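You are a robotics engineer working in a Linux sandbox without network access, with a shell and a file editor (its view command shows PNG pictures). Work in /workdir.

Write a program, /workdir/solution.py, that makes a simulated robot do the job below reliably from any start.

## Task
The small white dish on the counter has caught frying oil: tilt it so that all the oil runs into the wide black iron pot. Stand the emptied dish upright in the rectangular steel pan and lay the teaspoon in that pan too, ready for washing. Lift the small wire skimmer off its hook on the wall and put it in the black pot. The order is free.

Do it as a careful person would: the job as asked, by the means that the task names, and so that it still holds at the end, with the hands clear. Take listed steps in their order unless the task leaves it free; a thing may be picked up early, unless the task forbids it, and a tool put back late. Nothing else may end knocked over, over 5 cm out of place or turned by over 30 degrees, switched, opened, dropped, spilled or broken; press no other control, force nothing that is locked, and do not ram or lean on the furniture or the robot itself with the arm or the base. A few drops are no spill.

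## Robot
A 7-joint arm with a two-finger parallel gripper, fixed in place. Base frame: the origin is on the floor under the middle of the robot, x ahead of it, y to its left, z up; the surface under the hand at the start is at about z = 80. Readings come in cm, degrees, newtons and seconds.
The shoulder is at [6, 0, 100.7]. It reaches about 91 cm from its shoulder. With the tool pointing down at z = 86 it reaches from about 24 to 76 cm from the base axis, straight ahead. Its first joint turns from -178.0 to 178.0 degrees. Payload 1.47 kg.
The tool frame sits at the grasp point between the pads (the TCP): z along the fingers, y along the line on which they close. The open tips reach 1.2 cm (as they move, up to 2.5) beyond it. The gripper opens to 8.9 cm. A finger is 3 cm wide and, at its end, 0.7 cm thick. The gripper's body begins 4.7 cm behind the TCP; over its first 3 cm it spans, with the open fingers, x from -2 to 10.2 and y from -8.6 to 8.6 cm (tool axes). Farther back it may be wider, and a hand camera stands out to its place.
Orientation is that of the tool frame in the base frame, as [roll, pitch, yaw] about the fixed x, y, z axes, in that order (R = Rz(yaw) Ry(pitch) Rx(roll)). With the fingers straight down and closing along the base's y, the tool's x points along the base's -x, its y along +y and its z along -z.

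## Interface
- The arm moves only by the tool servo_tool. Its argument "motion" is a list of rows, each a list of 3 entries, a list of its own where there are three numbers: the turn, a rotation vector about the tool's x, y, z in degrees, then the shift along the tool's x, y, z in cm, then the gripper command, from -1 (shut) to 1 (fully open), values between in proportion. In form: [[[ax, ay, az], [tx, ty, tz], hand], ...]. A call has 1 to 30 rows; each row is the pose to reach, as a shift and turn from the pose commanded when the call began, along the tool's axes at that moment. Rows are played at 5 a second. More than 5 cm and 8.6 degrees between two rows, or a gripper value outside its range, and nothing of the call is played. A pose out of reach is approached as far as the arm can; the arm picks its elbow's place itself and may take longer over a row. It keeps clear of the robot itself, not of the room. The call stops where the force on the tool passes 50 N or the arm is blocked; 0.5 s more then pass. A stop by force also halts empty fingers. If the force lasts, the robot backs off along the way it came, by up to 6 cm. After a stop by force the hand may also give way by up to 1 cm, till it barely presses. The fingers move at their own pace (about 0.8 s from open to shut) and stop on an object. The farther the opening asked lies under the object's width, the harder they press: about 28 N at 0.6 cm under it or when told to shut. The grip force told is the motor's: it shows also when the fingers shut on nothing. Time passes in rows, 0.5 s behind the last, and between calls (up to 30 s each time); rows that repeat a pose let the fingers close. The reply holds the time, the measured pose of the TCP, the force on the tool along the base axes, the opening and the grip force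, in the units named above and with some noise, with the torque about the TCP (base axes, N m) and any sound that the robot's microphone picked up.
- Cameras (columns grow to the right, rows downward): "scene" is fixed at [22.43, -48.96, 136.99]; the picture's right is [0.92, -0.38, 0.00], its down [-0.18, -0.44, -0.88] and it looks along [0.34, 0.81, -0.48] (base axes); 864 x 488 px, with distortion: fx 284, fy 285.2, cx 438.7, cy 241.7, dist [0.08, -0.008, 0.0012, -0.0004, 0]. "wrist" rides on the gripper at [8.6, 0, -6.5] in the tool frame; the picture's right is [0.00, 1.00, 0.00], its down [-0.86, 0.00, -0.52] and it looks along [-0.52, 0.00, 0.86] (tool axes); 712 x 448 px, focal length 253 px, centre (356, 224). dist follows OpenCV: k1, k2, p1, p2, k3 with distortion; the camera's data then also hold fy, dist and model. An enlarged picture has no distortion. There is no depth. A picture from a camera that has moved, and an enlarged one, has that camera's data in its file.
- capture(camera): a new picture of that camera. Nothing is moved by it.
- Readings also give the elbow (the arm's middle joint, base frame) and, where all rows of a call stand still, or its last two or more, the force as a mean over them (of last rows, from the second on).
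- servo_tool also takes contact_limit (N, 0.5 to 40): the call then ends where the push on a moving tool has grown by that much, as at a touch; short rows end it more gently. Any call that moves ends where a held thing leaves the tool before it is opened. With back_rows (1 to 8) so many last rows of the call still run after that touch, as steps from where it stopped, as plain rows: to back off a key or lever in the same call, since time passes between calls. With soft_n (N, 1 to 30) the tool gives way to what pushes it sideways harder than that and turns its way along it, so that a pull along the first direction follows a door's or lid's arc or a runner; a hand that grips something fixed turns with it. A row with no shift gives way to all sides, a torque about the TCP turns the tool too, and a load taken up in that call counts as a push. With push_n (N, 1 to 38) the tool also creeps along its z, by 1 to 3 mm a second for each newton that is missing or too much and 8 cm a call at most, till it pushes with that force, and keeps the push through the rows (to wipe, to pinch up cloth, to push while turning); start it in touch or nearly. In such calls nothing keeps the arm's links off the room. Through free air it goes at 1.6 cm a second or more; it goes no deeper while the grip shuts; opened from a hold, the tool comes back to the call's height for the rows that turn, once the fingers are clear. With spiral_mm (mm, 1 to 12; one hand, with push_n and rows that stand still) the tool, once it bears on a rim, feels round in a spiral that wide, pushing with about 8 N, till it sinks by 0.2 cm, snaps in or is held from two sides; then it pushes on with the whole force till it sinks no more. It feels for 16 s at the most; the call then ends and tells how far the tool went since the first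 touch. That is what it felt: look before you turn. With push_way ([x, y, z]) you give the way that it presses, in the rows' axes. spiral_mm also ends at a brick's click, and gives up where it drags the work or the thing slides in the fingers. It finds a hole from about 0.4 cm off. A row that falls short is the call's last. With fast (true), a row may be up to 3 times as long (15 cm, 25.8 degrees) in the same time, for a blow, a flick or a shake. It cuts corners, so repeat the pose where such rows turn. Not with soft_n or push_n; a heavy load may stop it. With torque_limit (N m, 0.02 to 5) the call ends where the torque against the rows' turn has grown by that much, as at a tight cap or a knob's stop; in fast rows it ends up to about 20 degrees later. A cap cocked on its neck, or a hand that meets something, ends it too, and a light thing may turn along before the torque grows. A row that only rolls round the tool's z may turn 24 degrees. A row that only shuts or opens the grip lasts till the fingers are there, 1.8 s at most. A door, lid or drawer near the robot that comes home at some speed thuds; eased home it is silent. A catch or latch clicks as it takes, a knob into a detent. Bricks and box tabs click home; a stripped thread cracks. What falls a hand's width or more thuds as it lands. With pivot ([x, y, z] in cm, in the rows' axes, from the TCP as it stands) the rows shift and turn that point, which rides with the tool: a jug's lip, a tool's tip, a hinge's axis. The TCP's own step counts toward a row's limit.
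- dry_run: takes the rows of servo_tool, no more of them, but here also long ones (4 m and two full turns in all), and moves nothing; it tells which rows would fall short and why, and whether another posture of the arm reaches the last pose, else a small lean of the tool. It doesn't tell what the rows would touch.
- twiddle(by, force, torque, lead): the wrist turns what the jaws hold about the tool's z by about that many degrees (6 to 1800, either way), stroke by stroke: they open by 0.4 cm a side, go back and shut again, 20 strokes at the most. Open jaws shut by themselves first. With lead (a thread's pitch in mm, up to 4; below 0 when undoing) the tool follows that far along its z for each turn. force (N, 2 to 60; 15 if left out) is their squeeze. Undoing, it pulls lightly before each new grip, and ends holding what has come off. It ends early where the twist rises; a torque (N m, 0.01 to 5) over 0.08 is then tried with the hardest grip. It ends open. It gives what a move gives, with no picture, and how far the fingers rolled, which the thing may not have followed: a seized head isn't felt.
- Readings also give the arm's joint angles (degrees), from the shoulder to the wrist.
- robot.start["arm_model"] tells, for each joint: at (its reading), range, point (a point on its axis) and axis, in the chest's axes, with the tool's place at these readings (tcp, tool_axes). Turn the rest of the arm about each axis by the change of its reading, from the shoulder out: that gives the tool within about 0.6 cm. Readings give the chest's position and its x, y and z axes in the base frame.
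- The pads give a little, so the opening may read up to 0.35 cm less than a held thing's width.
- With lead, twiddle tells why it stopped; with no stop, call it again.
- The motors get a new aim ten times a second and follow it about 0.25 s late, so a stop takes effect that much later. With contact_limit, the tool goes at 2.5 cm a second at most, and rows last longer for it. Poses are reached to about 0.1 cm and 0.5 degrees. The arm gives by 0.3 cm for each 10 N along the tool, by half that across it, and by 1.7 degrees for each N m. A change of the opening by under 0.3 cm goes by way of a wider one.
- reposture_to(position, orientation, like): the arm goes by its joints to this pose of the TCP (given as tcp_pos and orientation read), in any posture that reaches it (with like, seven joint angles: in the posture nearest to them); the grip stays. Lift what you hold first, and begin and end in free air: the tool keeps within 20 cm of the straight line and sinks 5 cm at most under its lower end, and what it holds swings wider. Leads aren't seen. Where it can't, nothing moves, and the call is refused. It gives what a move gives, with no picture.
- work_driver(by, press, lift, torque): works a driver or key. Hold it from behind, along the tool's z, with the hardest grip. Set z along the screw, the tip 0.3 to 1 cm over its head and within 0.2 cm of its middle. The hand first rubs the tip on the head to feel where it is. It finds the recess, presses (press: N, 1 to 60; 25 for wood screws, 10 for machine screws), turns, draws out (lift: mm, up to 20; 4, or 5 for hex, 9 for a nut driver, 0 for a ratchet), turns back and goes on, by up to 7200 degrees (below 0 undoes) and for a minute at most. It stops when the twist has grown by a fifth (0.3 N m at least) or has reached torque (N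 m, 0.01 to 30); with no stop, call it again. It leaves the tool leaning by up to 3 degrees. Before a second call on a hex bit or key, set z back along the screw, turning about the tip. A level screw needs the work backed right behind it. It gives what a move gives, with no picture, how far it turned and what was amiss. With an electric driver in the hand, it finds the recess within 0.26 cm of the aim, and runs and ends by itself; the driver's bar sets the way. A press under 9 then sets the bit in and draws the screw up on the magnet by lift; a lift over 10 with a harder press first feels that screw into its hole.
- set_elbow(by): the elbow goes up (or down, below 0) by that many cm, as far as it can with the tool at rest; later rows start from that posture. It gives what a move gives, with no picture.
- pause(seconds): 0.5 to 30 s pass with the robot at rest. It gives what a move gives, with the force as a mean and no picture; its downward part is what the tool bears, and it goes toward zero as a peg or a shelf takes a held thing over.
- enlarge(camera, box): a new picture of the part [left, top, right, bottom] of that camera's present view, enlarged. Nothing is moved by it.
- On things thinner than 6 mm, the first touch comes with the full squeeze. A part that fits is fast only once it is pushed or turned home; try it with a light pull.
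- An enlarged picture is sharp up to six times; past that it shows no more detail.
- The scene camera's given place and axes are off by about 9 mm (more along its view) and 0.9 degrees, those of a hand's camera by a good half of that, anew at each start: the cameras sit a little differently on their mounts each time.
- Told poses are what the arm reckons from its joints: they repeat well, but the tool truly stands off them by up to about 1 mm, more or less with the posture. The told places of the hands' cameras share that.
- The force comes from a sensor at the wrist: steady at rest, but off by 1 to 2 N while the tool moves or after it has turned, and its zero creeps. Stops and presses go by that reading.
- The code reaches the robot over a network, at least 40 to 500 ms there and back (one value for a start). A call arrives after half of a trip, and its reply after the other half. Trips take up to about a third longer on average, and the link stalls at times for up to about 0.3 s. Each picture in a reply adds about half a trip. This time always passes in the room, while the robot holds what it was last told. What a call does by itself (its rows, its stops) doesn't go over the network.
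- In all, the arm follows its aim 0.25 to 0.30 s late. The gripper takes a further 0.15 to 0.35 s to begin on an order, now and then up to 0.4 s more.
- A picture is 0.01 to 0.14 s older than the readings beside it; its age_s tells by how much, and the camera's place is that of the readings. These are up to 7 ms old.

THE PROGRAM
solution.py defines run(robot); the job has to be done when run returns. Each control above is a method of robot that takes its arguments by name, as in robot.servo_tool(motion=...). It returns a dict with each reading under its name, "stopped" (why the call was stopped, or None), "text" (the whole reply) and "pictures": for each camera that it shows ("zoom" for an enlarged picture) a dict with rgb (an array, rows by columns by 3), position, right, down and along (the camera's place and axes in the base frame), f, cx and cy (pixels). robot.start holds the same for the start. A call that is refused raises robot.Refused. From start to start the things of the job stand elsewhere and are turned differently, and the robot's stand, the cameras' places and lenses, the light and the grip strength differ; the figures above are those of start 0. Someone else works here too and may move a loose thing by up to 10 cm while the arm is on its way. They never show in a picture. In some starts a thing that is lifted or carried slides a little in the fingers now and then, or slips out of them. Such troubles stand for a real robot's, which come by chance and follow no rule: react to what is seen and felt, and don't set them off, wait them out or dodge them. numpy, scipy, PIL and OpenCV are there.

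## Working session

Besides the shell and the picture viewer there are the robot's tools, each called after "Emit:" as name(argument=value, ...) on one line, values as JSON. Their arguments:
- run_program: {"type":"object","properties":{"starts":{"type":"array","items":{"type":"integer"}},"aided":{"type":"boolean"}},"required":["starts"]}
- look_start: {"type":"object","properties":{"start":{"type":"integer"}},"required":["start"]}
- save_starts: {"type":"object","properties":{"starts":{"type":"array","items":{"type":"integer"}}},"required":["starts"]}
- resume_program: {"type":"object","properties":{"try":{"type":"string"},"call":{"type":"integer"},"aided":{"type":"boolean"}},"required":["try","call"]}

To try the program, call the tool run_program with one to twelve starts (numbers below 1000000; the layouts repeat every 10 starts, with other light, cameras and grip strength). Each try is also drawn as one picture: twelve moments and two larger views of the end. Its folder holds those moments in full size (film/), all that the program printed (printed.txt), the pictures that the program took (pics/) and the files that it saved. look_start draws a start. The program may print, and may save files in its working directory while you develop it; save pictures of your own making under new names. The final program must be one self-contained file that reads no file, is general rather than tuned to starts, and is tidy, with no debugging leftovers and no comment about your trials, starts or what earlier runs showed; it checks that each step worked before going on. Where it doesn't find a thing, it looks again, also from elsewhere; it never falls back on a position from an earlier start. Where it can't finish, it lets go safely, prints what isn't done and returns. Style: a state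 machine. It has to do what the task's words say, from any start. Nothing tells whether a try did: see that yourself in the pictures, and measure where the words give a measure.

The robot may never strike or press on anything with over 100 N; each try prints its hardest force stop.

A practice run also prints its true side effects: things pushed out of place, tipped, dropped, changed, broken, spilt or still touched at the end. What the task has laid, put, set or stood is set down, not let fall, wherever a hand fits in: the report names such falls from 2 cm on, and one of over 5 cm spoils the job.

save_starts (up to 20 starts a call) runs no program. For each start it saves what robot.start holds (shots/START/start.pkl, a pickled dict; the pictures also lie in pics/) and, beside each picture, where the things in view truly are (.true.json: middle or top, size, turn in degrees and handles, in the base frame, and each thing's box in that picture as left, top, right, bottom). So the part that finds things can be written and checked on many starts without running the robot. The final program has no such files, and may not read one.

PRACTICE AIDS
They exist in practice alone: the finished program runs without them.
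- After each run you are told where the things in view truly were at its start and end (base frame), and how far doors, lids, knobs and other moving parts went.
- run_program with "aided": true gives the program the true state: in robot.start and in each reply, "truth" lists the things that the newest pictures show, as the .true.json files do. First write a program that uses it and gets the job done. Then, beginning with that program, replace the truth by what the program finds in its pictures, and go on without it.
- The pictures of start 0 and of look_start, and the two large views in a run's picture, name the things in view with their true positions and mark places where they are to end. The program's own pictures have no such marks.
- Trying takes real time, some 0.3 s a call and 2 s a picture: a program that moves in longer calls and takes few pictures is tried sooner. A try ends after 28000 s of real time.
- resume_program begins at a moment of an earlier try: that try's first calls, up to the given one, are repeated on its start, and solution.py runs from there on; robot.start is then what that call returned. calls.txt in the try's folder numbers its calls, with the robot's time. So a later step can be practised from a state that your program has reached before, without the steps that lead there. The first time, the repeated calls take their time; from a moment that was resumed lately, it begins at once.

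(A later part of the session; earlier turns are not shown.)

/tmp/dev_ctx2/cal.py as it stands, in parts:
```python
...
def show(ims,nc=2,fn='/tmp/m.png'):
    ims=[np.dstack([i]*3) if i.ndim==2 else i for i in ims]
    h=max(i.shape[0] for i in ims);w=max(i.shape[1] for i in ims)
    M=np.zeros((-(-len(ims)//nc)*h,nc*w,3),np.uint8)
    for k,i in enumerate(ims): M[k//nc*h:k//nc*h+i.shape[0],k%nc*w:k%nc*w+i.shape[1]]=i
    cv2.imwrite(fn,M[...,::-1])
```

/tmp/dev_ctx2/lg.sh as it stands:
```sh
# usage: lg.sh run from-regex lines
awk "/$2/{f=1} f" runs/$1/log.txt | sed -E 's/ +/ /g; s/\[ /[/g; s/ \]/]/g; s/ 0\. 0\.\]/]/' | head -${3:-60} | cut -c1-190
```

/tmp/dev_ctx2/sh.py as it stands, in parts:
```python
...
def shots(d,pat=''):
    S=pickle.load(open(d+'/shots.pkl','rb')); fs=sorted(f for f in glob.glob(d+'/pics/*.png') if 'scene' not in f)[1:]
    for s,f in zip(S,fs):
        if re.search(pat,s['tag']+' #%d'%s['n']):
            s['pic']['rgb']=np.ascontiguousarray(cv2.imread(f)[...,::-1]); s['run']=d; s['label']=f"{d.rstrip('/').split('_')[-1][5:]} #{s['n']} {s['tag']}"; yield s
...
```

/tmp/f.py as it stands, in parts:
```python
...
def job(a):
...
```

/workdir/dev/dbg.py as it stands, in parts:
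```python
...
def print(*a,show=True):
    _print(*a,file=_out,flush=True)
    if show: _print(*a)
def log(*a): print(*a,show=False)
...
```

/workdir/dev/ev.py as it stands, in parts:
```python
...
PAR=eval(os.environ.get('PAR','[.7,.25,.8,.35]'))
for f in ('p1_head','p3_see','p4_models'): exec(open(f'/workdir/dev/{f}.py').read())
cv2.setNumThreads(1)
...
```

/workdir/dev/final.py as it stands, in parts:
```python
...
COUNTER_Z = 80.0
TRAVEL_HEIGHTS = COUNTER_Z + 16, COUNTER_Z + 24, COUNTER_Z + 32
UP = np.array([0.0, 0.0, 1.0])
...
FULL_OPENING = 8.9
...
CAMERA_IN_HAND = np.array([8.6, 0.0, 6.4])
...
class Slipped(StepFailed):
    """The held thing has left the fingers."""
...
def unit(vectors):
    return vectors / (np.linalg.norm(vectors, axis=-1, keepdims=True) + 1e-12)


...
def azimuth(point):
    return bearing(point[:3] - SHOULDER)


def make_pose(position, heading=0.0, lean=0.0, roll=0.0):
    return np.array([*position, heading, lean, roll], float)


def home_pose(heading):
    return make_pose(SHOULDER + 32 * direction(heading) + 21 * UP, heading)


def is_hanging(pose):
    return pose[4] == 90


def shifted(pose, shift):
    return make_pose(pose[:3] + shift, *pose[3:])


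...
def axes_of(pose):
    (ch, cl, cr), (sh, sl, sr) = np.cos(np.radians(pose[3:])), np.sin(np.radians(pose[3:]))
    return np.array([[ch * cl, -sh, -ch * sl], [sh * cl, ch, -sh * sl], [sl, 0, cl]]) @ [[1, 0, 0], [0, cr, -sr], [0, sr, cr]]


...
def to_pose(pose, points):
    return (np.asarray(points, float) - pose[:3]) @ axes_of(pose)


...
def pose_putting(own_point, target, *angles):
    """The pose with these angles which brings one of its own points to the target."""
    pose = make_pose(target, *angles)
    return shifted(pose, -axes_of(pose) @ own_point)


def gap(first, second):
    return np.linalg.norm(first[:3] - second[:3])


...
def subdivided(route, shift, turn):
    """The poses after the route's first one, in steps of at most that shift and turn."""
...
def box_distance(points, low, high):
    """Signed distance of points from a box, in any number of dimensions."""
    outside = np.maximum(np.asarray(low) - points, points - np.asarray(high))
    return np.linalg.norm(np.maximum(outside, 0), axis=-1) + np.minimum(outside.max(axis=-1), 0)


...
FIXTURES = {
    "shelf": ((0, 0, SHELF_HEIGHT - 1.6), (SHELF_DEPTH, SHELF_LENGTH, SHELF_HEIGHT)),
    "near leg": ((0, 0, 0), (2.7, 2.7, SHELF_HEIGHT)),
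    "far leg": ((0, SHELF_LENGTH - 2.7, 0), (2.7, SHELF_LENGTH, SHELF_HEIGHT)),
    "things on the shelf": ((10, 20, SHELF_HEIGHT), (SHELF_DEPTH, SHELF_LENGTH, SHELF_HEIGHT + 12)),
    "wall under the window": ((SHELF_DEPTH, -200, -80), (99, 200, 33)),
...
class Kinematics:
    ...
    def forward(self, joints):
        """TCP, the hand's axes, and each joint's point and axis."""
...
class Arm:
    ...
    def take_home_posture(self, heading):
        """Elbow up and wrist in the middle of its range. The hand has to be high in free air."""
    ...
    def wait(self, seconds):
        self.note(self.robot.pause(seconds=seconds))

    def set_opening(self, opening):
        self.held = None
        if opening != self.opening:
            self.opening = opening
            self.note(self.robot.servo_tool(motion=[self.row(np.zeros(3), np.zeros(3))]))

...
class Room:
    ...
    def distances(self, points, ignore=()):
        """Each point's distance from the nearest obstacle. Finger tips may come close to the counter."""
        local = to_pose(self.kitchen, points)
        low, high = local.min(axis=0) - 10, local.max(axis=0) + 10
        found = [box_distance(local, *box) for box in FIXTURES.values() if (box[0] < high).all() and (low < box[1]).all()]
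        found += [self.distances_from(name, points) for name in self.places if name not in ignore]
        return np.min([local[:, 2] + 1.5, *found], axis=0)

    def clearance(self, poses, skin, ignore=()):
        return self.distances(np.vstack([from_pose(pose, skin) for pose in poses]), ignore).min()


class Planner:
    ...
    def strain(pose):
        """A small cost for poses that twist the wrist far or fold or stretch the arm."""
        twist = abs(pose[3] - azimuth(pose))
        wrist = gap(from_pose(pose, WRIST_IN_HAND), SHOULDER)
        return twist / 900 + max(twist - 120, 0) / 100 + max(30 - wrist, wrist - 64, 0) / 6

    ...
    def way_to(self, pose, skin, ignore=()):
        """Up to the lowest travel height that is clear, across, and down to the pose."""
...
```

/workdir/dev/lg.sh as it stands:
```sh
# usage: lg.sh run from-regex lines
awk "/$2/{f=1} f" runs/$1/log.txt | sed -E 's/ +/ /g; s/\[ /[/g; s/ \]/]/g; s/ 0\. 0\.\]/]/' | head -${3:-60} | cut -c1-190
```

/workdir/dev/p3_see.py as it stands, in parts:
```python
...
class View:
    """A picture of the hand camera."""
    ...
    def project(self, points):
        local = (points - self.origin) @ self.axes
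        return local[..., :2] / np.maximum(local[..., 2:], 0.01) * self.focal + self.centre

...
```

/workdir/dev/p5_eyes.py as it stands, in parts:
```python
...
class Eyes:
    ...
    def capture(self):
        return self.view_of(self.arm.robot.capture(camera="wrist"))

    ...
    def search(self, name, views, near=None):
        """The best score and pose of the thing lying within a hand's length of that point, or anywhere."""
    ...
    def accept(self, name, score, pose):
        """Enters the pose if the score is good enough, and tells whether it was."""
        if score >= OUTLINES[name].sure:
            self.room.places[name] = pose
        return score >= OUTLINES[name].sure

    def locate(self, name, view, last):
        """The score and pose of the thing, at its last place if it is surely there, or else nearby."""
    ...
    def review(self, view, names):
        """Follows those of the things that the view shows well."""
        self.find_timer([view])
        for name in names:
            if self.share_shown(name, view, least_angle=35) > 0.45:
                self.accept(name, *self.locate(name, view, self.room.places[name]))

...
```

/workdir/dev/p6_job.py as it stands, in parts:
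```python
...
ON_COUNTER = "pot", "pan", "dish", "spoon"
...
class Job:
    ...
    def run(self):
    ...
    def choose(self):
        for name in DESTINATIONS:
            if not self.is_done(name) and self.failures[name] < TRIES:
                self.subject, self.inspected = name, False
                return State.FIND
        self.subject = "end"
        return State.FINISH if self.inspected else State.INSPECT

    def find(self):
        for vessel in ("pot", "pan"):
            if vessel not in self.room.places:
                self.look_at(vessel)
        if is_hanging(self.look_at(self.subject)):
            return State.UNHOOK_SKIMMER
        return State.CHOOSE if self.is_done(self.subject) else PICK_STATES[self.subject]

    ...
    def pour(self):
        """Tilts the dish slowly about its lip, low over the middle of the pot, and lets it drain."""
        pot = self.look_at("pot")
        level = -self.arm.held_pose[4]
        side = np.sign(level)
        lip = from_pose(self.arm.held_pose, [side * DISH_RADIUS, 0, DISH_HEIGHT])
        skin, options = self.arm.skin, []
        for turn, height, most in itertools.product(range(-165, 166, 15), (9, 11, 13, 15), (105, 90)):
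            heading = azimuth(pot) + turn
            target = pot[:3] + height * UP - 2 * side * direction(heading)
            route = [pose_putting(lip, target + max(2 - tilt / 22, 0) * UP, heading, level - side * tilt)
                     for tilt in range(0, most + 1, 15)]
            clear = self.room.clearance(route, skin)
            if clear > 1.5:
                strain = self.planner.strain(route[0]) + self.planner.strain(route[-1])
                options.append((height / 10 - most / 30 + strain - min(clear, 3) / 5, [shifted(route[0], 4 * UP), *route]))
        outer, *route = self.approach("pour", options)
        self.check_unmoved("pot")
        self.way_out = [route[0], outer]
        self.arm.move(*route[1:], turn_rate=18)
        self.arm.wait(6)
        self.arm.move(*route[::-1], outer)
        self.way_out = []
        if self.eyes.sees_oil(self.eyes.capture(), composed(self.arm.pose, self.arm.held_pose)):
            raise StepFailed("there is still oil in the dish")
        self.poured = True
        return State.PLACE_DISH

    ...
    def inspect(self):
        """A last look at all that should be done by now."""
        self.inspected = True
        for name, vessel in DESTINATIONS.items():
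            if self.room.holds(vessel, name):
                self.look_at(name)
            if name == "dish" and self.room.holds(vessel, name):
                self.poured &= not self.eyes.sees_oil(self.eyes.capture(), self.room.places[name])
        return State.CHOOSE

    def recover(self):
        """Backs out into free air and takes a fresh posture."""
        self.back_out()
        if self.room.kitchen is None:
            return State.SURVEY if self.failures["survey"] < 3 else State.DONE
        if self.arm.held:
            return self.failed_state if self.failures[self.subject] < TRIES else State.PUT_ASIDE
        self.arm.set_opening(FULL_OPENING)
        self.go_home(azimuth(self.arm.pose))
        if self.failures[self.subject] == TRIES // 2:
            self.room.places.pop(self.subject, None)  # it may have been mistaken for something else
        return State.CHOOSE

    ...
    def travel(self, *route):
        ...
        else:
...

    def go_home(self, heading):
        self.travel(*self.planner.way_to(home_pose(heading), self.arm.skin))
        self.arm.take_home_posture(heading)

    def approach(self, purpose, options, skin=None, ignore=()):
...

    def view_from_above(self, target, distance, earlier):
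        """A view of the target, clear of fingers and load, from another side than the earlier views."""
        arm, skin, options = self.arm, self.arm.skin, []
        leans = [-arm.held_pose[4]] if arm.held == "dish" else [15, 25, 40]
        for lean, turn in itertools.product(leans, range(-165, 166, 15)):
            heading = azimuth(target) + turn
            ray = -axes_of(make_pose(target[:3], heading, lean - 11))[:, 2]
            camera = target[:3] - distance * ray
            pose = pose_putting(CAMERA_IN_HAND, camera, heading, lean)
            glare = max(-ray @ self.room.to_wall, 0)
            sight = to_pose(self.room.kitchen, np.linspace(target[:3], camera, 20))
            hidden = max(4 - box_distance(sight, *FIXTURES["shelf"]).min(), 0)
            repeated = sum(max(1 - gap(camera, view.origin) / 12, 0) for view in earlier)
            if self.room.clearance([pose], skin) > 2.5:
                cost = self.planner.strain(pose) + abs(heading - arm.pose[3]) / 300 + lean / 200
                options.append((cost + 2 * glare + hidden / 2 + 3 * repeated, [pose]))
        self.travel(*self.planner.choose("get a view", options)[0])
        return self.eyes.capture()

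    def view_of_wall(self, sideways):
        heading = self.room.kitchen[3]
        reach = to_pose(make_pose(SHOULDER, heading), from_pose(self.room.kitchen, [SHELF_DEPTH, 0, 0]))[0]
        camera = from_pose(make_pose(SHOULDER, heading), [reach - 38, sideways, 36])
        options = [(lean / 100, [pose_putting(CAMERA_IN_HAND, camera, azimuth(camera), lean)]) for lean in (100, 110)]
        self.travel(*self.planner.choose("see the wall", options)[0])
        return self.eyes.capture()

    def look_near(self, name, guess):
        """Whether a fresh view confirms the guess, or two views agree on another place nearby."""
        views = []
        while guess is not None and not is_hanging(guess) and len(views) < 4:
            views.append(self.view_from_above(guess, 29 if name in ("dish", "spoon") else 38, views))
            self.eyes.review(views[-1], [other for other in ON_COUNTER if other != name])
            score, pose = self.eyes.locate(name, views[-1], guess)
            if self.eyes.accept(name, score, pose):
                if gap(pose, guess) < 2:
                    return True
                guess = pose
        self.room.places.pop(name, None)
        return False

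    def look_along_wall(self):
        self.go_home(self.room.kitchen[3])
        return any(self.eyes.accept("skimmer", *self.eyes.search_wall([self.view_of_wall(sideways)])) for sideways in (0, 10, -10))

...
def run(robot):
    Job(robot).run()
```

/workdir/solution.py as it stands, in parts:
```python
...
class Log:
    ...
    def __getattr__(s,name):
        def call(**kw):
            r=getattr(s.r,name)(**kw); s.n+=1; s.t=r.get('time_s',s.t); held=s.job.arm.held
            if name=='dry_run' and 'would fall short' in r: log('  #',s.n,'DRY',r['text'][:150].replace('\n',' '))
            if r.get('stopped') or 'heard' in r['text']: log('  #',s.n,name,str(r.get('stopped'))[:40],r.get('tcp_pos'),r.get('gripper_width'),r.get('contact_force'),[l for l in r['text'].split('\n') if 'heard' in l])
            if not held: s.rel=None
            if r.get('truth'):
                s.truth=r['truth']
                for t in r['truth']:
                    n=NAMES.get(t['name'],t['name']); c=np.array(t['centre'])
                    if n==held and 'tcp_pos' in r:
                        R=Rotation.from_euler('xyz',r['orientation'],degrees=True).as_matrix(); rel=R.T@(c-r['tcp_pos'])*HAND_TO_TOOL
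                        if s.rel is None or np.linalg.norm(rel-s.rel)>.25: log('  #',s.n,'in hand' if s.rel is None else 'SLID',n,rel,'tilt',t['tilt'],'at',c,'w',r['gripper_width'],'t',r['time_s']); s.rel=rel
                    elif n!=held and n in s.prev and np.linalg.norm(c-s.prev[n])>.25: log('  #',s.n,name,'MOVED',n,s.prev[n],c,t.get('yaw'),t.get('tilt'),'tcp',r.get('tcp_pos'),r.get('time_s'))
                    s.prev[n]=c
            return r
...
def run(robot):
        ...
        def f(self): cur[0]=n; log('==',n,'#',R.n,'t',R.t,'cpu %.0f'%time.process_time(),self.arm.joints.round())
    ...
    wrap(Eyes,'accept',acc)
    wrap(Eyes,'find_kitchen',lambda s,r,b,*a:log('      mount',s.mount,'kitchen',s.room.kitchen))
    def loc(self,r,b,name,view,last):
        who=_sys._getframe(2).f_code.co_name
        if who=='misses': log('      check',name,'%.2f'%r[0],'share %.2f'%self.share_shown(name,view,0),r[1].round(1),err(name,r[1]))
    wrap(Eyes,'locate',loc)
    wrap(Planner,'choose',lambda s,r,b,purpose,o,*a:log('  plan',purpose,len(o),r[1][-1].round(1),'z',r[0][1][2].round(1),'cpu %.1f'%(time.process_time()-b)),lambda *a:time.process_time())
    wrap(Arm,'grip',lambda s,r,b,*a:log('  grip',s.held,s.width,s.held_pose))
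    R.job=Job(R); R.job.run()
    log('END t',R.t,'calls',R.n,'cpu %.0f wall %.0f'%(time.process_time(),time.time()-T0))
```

View /workdir/runs/009_start20/film.png

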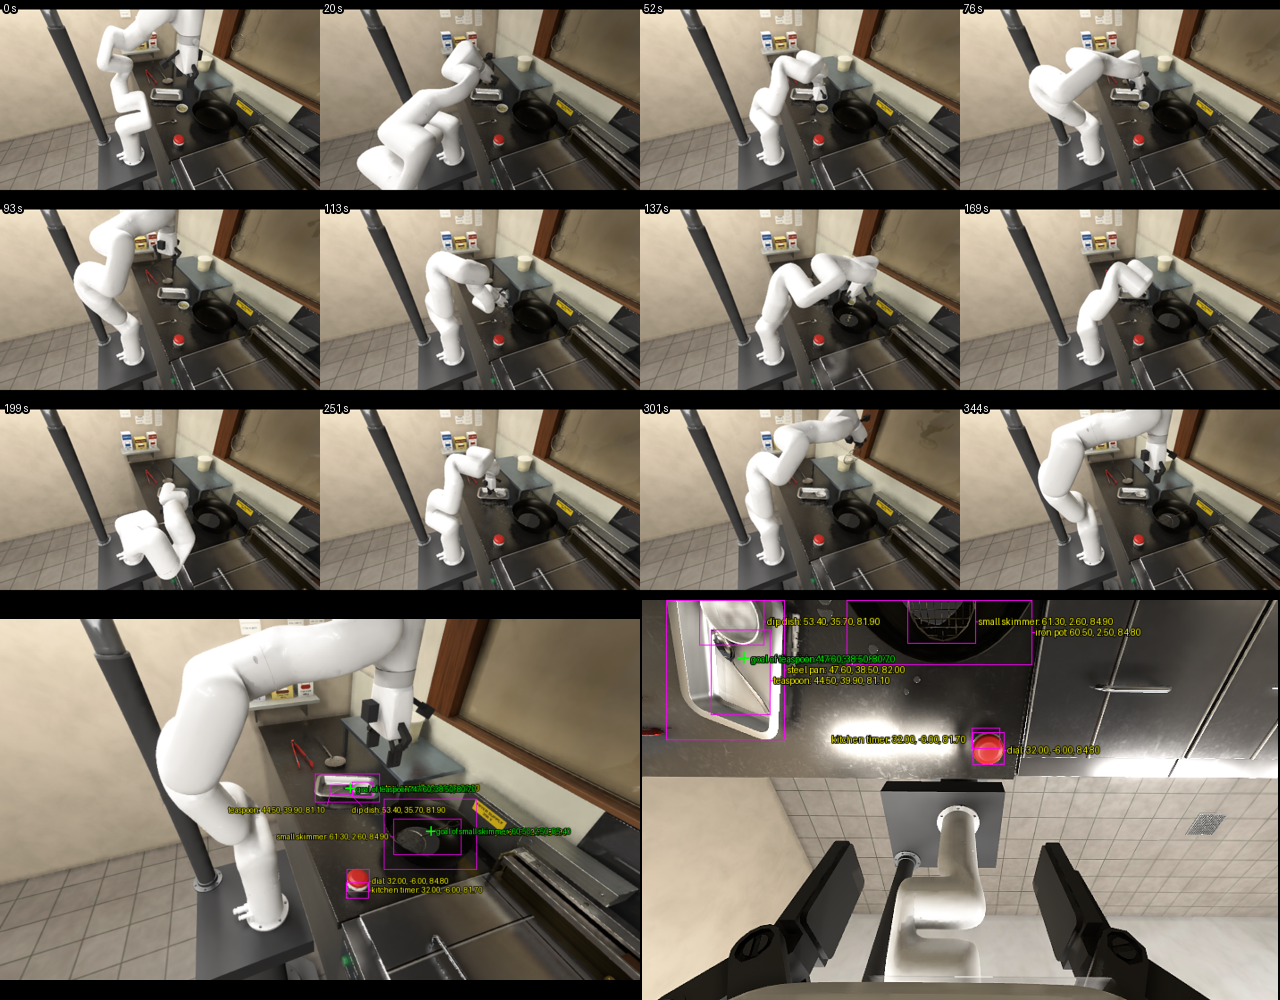

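```bash
cd /workdir; for s in 24 28; do bash dev/lg.sh 009_start$s "== PICK_SPOON" 22 | grep -vE "review|CHOOSE|plan get"; done; grep -E "SLID|MOVED|slipped|heard" runs/009_start{25,14,9,21,22,23,26,27,29}/log.txt | sed -E 's/ +/ /g; s/runs.009_//; s/.log.txt//' | cut -c1-150
cat > dev/st.py <<'EOF'
import sys,re,collections,numpy as np
S=collections.defaultdict(list)
for d in sys.argv[1:]:
    st=''
    for l in open(d+'/log.txt'):
        if l.startswith('=='): st=l.split()[1]
        m=re.match(r'\s+(\w+|<genexpr>) (pot|pan|dish|spoon|skimmer) (-?\d\.\d+)',l)
        if m:
            e=re.search(r'err \[\s*(\S+)\s+([^\]\s]+)',l); err=np.hypot(float(e[1]),float(e[2])) if e else 0
            S[m[1],m[2],st if m[1] in('check','look_near') else ''].append((float(m[3]),err,d.split('start')[1]))
for k,v in sorted(S.items()):
    v.sort(); w=max(v,key=lambda x:x[1]); print(*k,'n',len(v),'low',[(a,c) for a,b,c in v[:3]],'med',v[len(v)//2][0],'maxerr %.2f'%w[1],w[2],w[0])
EOF
python3 dev/st.py runs/009_*
```

```text
== PICK_SPOON # 53 t 116.7 cpu 25 [37. -69. -41. 147. -24. 89. -66.]
 plan take the spoon 8 [30.3 3. 82.8 10.9 -20. 0.] z 96.0 cpu 0.3
 pic # 57 check_unmoved [30.3 3. 87.8 10.9 -20. 0.]
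 check spoon 0.34 share 1.00 [30.1 2.9 80. 190.7] err [-0.13 0.01]
 # 58 servo_tool MOVED spoon [30.2 2.9 80.7] [33.1 7.2 80.7] -178.0 18 tcp [30.18, 2.87, 84.7] 125.9
 pic # 59 check_unmoved [30.2 2.9 84.8 10.7 -20. 0.]
 check spoon -0.02 share 1.00 [30.2 2.9 80. 189.8] err [-2.94 -4.26]
PICK_SPOON: the spoon is not where it was
== RECOVER # 59 t 125.9 cpu 26 [26. -18. -18. 154. -7. 63. 3.]
== FIND # 63 t 135.2 cpu 26 [8. -23. -0. 97. -0. 106. 0.]
 pic # 66 view_from_above [26.7 -5.1 100.5 66.9 15. 0.]
 look_near spoon 0.35 ok [33. 7.3 80. 180.7] err [-0.12 0.08]
 pic # 69 view_from_above [26.9 17.8 98.7 -59.9 25. 0.]
 look_near spoon 0.35 ok [33.1 7.3 80. 182.] err [-0.03 0.11]
== PICK_SPOON # 69 t 145.8 cpu 28 [7. -46. 42. 145. 4. 76. 96.]
 plan take the spoon 8 [32.8 7.3 82.4 2.] z 96.0 cpu 0.2
 pic # 73 check_unmoved [32.8 7.3 87.4 2.]
 check spoon 0.26 share 1.00 [33.5 7.3 80. 180.9] err [0.35 0.09]
== PICK_SPOON # 53 t 118.2 cpu 25 [39. -60. 9. 156. -6. 78. 69.]
 plan take the spoon 8 [31.6 9.8 82.4 33.4] z 96.0 cpu 0.2
 pic # 57 check_unmoved [31.6 9.8 87.4 33.4]
 check spoon 0.28 share 1.00 [31.6 9.9 80. 212.9] err [0.03 0.05]
 # 58 servo_tool MOVED spoon [31.6 9.8 80.7] [35.2 1.1 80.7] -140.0 18 tcp [31.34, 9.66, 84.42] 127.6
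 pic # 59 check_unmoved [31.4 9.7 84.4 32.9]
 check spoon 0.27 share 0.98 [35.4 1.3 80. 221.3] err [0.16 0.25]
PICK_SPOON: the spoon is not where it was
== RECOVER # 59 t 127.6 cpu 26 [50. -33. -33. 165. -24. 46. 6.]
== FIND # 63 t 137.1 cpu 26 [22. -23. -0. 97. -0. 105. 0.]
 pic # 66 view_from_above [28.1 1.9 100.5 66. 15. 0.]
 look_near spoon 0.36 ok [35.3 1.3 80. 219.] err [0.09 0.2]
 pic # 69 view_from_above [29.7 -9.4 98.7 62.5 25. 0.]
 look_near spoon 0.34 ok [35.3 1.2 80. 218.9] err [0.12 0.06]
== PICK_SPOON # 69 t 144.2 cpu 28 [20. -68. -47. 151. -20. 78. -66.]
 plan take the spoon 8 [35.1 1. 82.4 38.9] z 96.0 cpu 0.2
 pic # 73 check_unmoved [35.1 1. 87.4 38.9]
 check spoon 0.42 share 1.00 [35. 1.1 80. 217.3] err [-0.25 -0.04]
 pic # 75 check_unmoved [34.7 0.9 84.4 37.3]
start25: # 33 SLID dish [-0.61 -0.1 -1.25] tilt 91 at [ 64.6 -16.1 92.8] w 8.32 t 73.8
start25: # 41 SLID dish [-0.48 0.13 -1.3 ] tilt 1 at [54.5 29.9 88.2] w 8.32 t 92.9
start25: # 67 servo_tool stopped in row 15: the held thing left t [46.07, 17.85, 108.09] 0.0 [-0.4, 0.8, 0.5] ['heard: thud']
start25: # 67 SLID spoon [-18.79 3.21 -23.85] tilt 18 at [40.4 5.6 80.7] w 0.0 t 128.2
start25:PLACE_SPOON: the spoon has slipped out of the fingers
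start14: # 41 SLID dish [-1.03 0. -1.36] tilt 5 at [38.8 33.5 87.9] w 8.25 t 96.2
start14: # 115 servo_tool MOVED skimmer [60.8 -7.5 85.2] [60.9 -7.5 84.7] -106.0 84 tcp [61.91, -7.92, 86.04] 210.0
start9: # 113 servo_tool MOVED skimmer [60.4 -7.4 85. ] [60.7 -7.4 84.5] -104.0 87 tcp [61.98, -8.05, 86.07] 217.4
start21: # 107 servo_tool MOVED skimmer [62.7 -4.6 85.5] [62.9 -4.5 84.8] -89.0 82 tcp [63.57, -4.73, 86.52] 220.0
start22: # 27 SLID dish [-0.99 -0. -1.28] tilt 4 at [ 56.8 13.9 104.4] w 8.24 t 67.6
start22: # 35 SLID dish [-0.72 -0.05 -1.31] tilt 9 at [58.9 3.5 97.2] w 8.24 t 95.2
start22: # 38 SLID dish [-1.1 -0.04 -1.49] tilt 10 at [ 34.8 46.8 104.3] w 8.24 t 101.3
start22: # 46 servo_tool MOVED dish [43.8 38.5 82.3] [43.7 38.6 81.9] 94.0 0 tcp [43.72, 38.65, 84.1] 119.4
start23: # 106 servo_tool MOVED skimmer [ 61.1 -12.8 85.5] [ 61.2 -12.7 84.9] -105.0 81 tcp [61.95, -12.96, 86.36] 245.7
start26: # 30 SLID dish [-0.31 0.01 -1.16] tilt 0 at [ 45.9 -40.7 95.5] w 8.27 t 67.4
start26: # 32 SLID dish [-0.42 0.07 -0.88] tilt 52 at [ 45.5 -40.9 97.6] w 8.27 t 72.4
start26: # 33 SLID dish [-0.8 0.07 -0.78] tilt 105 at [ 42.9 -43.1 99.7] w 8.27 t 76.8
start26: # 35 SLID dish [-0.36 0.02 -1.2 ] tilt 0 at [ 45.9 -40.6 99.5] w 8.27 t 87.8
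start26: # 72 SLID spoon [ 0.5 -0.31 -1.91] tilt 2 at [49.2 5.4 82.7] w 0.64 t 144.3
start26: # 98 SLID skimmer [-1.21 -0.29 -0.77] tilt 75 at [ 32.9 -38.2 108.3] w 0.77 t 195.6
start26: # 106 servo_tool MOVED skimmer [ 41.3 -45. 85.5] [ 41.6 -45. 84.8] -134.0 82 tcp [42.15, -45.4, 86.44] 205.9
start29: # 39 SLID dish [ 0.88 -0.06 -1.29] tilt 4 at [ 34.9 13.1 106.5] w 8.24 t 105.6
start29: # 42 SLID dish [ 1.52 0.11 -1.91] tilt 14 at [41.2 27.3 87.2] w 8.24 t 113.8
start29: # 110 servo_tool MOVED skimmer [61. -7.7 85.5] [61.2 -7.7 84.9] -104.0 82 tcp [62.03, -8.15, 86.58] 230.8
<genexpr> skimmer  n 12 low [(0.31, '29'), (0.31, '24'), (0.31, '25')] med 0.35 maxerr 0.71 26 0.33
check dish PICK_DISH n 36 low [(0.33, '26'), (0.38, '26'), (0.39, '28')] med 0.51 maxerr 0.69 9 0.47
check dish PLACE_SPOON n 23 low [(0.31, '14'), (0.32, '9'), (0.33, '21')] med 0.45 maxerr 0.45 26 0.36
check pan PLACE_DISH n 19 low [(0.32, '28'), (0.32, '27'), (0.33, '21')] med 0.39 maxerr 0.30 27 0.32
check pan PLACE_SPOON n 10 low [(0.29, '25'), (0.32, '20'), (0.35, '29')] med 0.38 maxerr 0.20 29 0.35
check pot PLACE_SKIMMER n 11 low [(0.24, '26'), (0.24, '25'), (0.26, '28')] med 0.29 maxerr 0.30 27 0.32
check pot POUR n 10 low [(0.23, '26'), (0.37, '27'), (0.4, '14')] med 0.44 maxerr 0.68 26 0.23
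check skimmer UNHOOK_SKIMMER n 12 low [(0.35, '9'), (0.35, '21'), (0.36, '27')] med 0.38 maxerr 0.61 26 0.37
check spoon PICK_SPOON n 46 low [(-0.02, '24'), (0.23, '28'), (0.24, '14')] med 0.33 maxerr 5.18 24 -0.02
grip dish  n 13 low [(8.23, '21'), (8.24, '22'), (8.24, '29')] med 8.32 maxerr 0.00 21 8.23
grip skimmer  n 12 low [(0.75, '29'), (0.76, '20'), (0.76, '21')] med 0.76 maxerr 0.00 29 0.75
grip spoon  n 14 low [(0.59, '23'), (0.64, '20'), (0.64, '20')] med 0.64 maxerr 0.00 23 0.59
look_near dish FIND n 14 low [(0.57, '27'), (0.6, '22'), (0.61, '24')] med 0.64 maxerr 0.24 25 0.63
look_near dish INSPECT n 12 low [(0.42, '28'), (0.43, '26'), (0.44, '27')] med 0.46 maxerr 0.45 26 0.43
look_near dish PLACE_DISH n 13 low [(0.29, '14'), (0.33, '24'), (0.34, '22')] med 0.42 maxerr 0.44 26 0.46
look_near pan PLACE_DISH n 12 low [(0.43, '25'), (0.45, '20'), (0.45, '9')] med 0.5 maxerr 0.42 26 0.51
look_near pan PLACE_SPOON n 12 low [(0.4, '25'), (0.44, '20'), (0.44, '27')] med 0.48 maxerr 0.25 26 0.47
look_near pot PLACE_SKIMMER n 12 low [(0.31, '9'), (0.31, '14'), (0.31, '27')] med 0.38 maxerr 0.35 26 0.35
look_near pot POUR n 12 low [(0.33, '14'), (0.42, '28'), (0.43, '20')] med 0.44 maxerr 0.27 22 0.5
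look_near skimmer INSPECT n 12 low [(0.34, '25'), (0.35, '22'), (0.35, '9')] med 0.4 maxerr 0.40 26 0.4
look_near skimmer PLACE_SKIMMER n 12 low [(0.37, '14'), (0.37, '25'), (0.38, '9')] med 0.4 maxerr 0.46 26 0.42
look_near spoon FIND n 20 low [(0.3, '20'), (0.3, '27'), (0.3, '25')] med 0.34 maxerr 0.41 25 0.31
look_near spoon INSPECT n 12 low [(0.24, '24'), (0.26, '21'), (0.27, '26')] med 0.3 maxerr 0.42 24 0.24
look_near spoon PLACE_SPOON n 12 low [(0.24, '21'), (0.28, '20'), (0.3, '22')] med 0.33 maxerr 0.33 28 0.3
review dish  n 54 low [(0.28, '22'), (0.3, '22'), (0.31, '20')] med 0.47 maxerr 0.45 26 0.48
review pan  n 80 low [(0.34, '23'), (0.34, '26'), (0.35, '26')] med 0.47 maxerr 0.41 26 0.36
review pot  n 24 low [(0.43, '20'), (0.43, '29'), (0.43, '14')] med 0.45 maxerr 0.40 26 0.44
review spoon  n 42 low [(0.15, '25'), (0.17, '21'), (0.23, '22')] med 0.31 maxerr 0.49 25 0.25
survey dish  n 12 low [(0.27, '22'), (0.5, '25'), (0.51, '21')] med 0.53 maxerr 0.42 25 0.5
survey pan  n 12 low [(0.43, '25'), (0.44, '23'), (0.44, '20')] med 0.46 maxerr 0.49 25 0.43
survey pot  n 12 low [(0.42, '21'), (0.42, '28'), (0.42, '14')] med 0.44 maxerr 0.53 26 0.42
survey spoon  n 12 low [(0.26, '20'), (0.29, '24'), (0.29, '21')] med 0.32 maxerr 0.37 25 0.32
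```

```bash
cd /workdir; cat > dev/ed.py <<'EOF'
def sub(path, old, new, count=1):
    s=open(path).read()
    assert s.count(old)==count, (path, old, s.count(old))
    open(path,'w').write(s.replace(old,new))
def between(path, a, b, new):
    s=open(path).read(); i=s.index(a); j=s.index(b,i)
    open(path,'w').write(s[:i]+new+s[j:])
H,A,S,M,E,J,D=('/workdir/dev/'+n+'.py' for n in 'p1_head p2_arm p3_see p4_models p5_eyes p6_job dbg'.split())
EOF
cd dev; python3 - <<'EOF'
from ed import *
sub(H,'COUNTER_Z + 16, COUNTER_Z + 24, COUNTER_Z + 32','COUNTER_Z + np.array([15, 19, 24, 32])')
between(J,'    def view_from_above','    def view_of_wall','''    def view_from_above(self, target, distance, earlier):
        """A view of the target from about that far, clear of fingers and load, from another side than the earlier views."""
        arm, skin, options = self.arm, self.arm.skin, []
        leans = [-arm.held_pose[4]] if arm.held == "dish" else [15, 25, 40]
        for lean, turn, farther in itertools.product(leans, range(-165, 166, 15), (0, 4, 10)):
            heading = azimuth(target) + turn
            ray = -axes_of(make_pose(target[:3], heading, lean - 11))[:, 2]
            camera = target[:3] - (distance + farther) * ray
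            pose = pose_putting(CAMERA_IN_HAND, camera, heading, lean)
            glare = max(-ray @ self.room.to_wall, 0)
            sight = to_pose(self.room.kitchen, np.linspace(target[:3], camera, 20))
            hidden = max(4 - box_distance(sight, *FIXTURES["shelf"]).min(), 0)
            repeated = sum(max(1 - gap(ray, unit(target[:3] - view.origin)) / 0.4, 0) for view in earlier)
            if pose[2] > TRAVEL_HEIGHTS[0] and self.room.clearance([pose], skin) > 2.5:
                cost = self.planner.strain(pose) + abs(heading - arm.pose[3]) / 300 + lean / 200 + farther / 10
                options.append((cost + 2 * glare + hidden / 2 + 3 * repeated, [pose]))
        self.travel(*self.planner.choose("get a view", options)[0])
        return self.eyes.capture()

''')
between(J,'    def look_near','    def look_along_wall','''    def look_near(self, name, guess):
        """Whether a fresh view confirms the guess, or two views agree on another place nearby."""
        views = []
        while guess is not None and not is_hanging(guess) and len(views) < 4:
            distance = 27 if self.arm.held and not views else 29 if name in ("dish", "spoon") else 38
            views.append(self.view_from_above(guess, distance, views))
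            self.eyes.review(views[-1], [other for other in ON_COUNTER if other != name])
            score, pose = self.eyes.locate(name, views[-1], guess)
            confirmed = gap(pose, guess) < 2
            if self.eyes.accept(name, 1.2 * score if confirmed else score, pose):
                if confirmed:
                    return True
                guess = pose
        self.room.places.pop(name, None)
        return False

''')
sub(J,'''                options.append((height / 10 - most / 30 + strain - min(clear, 3) / 5, [shifted(route[0], 4 * UP), *route]))
''','''                cost = height / 10 - most / 30 + abs(heading - self.arm.pose[3]) / 600 - min(clear, 3) / 5
                options.append((cost + strain, [shifted(route[0], 4 * UP), *route]))
''')
sub(J,'''    def find(self):
''','''    def find(self):
        self.go_home(self.room.kitchen[3])
''')
sub(J,'''        self.travel(*self.planner.way_to(home_pose(heading), self.arm.skin))
        self.arm.take_home_posture(heading)
''','''        self.travel(*self.planner.way_to(home_pose(heading), self.arm.skin))
        self.arm.take_home_posture(heading)
''')
sub(J,'''        self.arm.set_opening(FULL_OPENING)
        self.go_home(azimuth(self.arm.pose))
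''','''        self.arm.set_opening(FULL_OPENING)
''')
sub(J,'''        self.inspected = True
''','''        self.inspected = True
        self.go_home(self.room.kitchen[3])
''')
sub(D,"            if not held: s.rel=None\n","""            if not held: s.rel=None
            if 'joint angles' in r and s.job.room.kitchen is not None:
                P=s.job.planner.kinematics.forward(np.array(r['joint angles']))[2]; d=s.job.room.distances(np.linspace(P[3],P[4],8)).min()
                if d<11 or P[3][2]<95: log('  #',s.n,'ELBOW %.1f'%d,P[3],r['joint angles'])
""")
sub(D,"    R.job=Job(R); R.job.run()\n","    R.job=Job(R)\n    if 'inject' in globals(): inject(R.job,robot)\n    R.job.run()\n")
EOF
cat > inj.py <<'EOF'

def inject(job,robot):
    rng=np.random.default_rng(int(np.asarray(robot.start['pictures']['wrist']['rgb']).sum()))
    todo={'skimmer':rng.integers(2,4),'spoon':rng.integers(2,4),'dish':rng.integers(1,3)}
    move=job.arm.move
    def dropping(*route,**k):
        a=job.arm; n=a.held
        if n and (n!='dish' or job.poured):
            todo[n]-=1
            if todo[n]==0 or (n=='skimmer' and is_hanging(a.pose) and todo[n]>0 and rng.random()<.35):
                todo[n]=-1; way=subdivided([a.pose,*route],2,5); move(*way[:rng.integers(1,len(way)+1)],**k)
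                log('  INJECT drop',n,a.pose); a.set_opening(min(a.width+1.5,8.9)); a.wait(1); a.set_opening(0.); raise Slipped(n)
        move(*route,**k)
    job.arm.move=dropping
EOF
cat > build.sh <<'EOF'
cd /workdir/dev; cat p1_head.py p3_see.py p4_models.py p2_arm.py p5_eyes.py p6_job.py > final.py
cp final.py ../solution.py; for f in "$@"; do cat $f.py >> ../solution.py; done
python3 -c "import runpy; runpy.run_path('final.py')" && wc -l final.py
EOF
cd ..; bash dev/build.sh dbg inj; python3 dev/sh.py 'INSPECT inspect' 1 1 runs/009_start9; python3 - <<'EOF'
import sys,glob; sys.path.insert(0,'dev')
open('dev/dishes.py','w').write('''import sys,glob,cv2,numpy as np,runpy
sys.path.insert(0,'/workdir/dev')
from sh import shots; from lib import show
import final as F
ims=[]
for d in sys.argv[1:]:
    for s in list(shots(d,'INSPECT inspect'))[-1:]:
        v=F.View(s['pic'],s['mount'],[]); u=v.project(s['places']['dish'][:3]+[0,0,2]).astype(int)
        im=cv2.resize(cv2.getRectSubPix(s['pic']['rgb'],(100,100),tuple(map(float,u))),None,fx=2,fy=2,interpolation=cv2.INTER_CUBIC)
        l=[x for x in open(d+'/log.txt') if 'plan pour' in x][-1].replace(']',' ').split()
        cv2.putText(im,d.split('start')[1]+' '+l[l.index('z')-2],(3,12),0,.45,(0,200,0)); ims.append(im)
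show(ims,6)
''')
EOF
python3 dev/dishes.py runs/009_*
```

```text
1337 final.py
```

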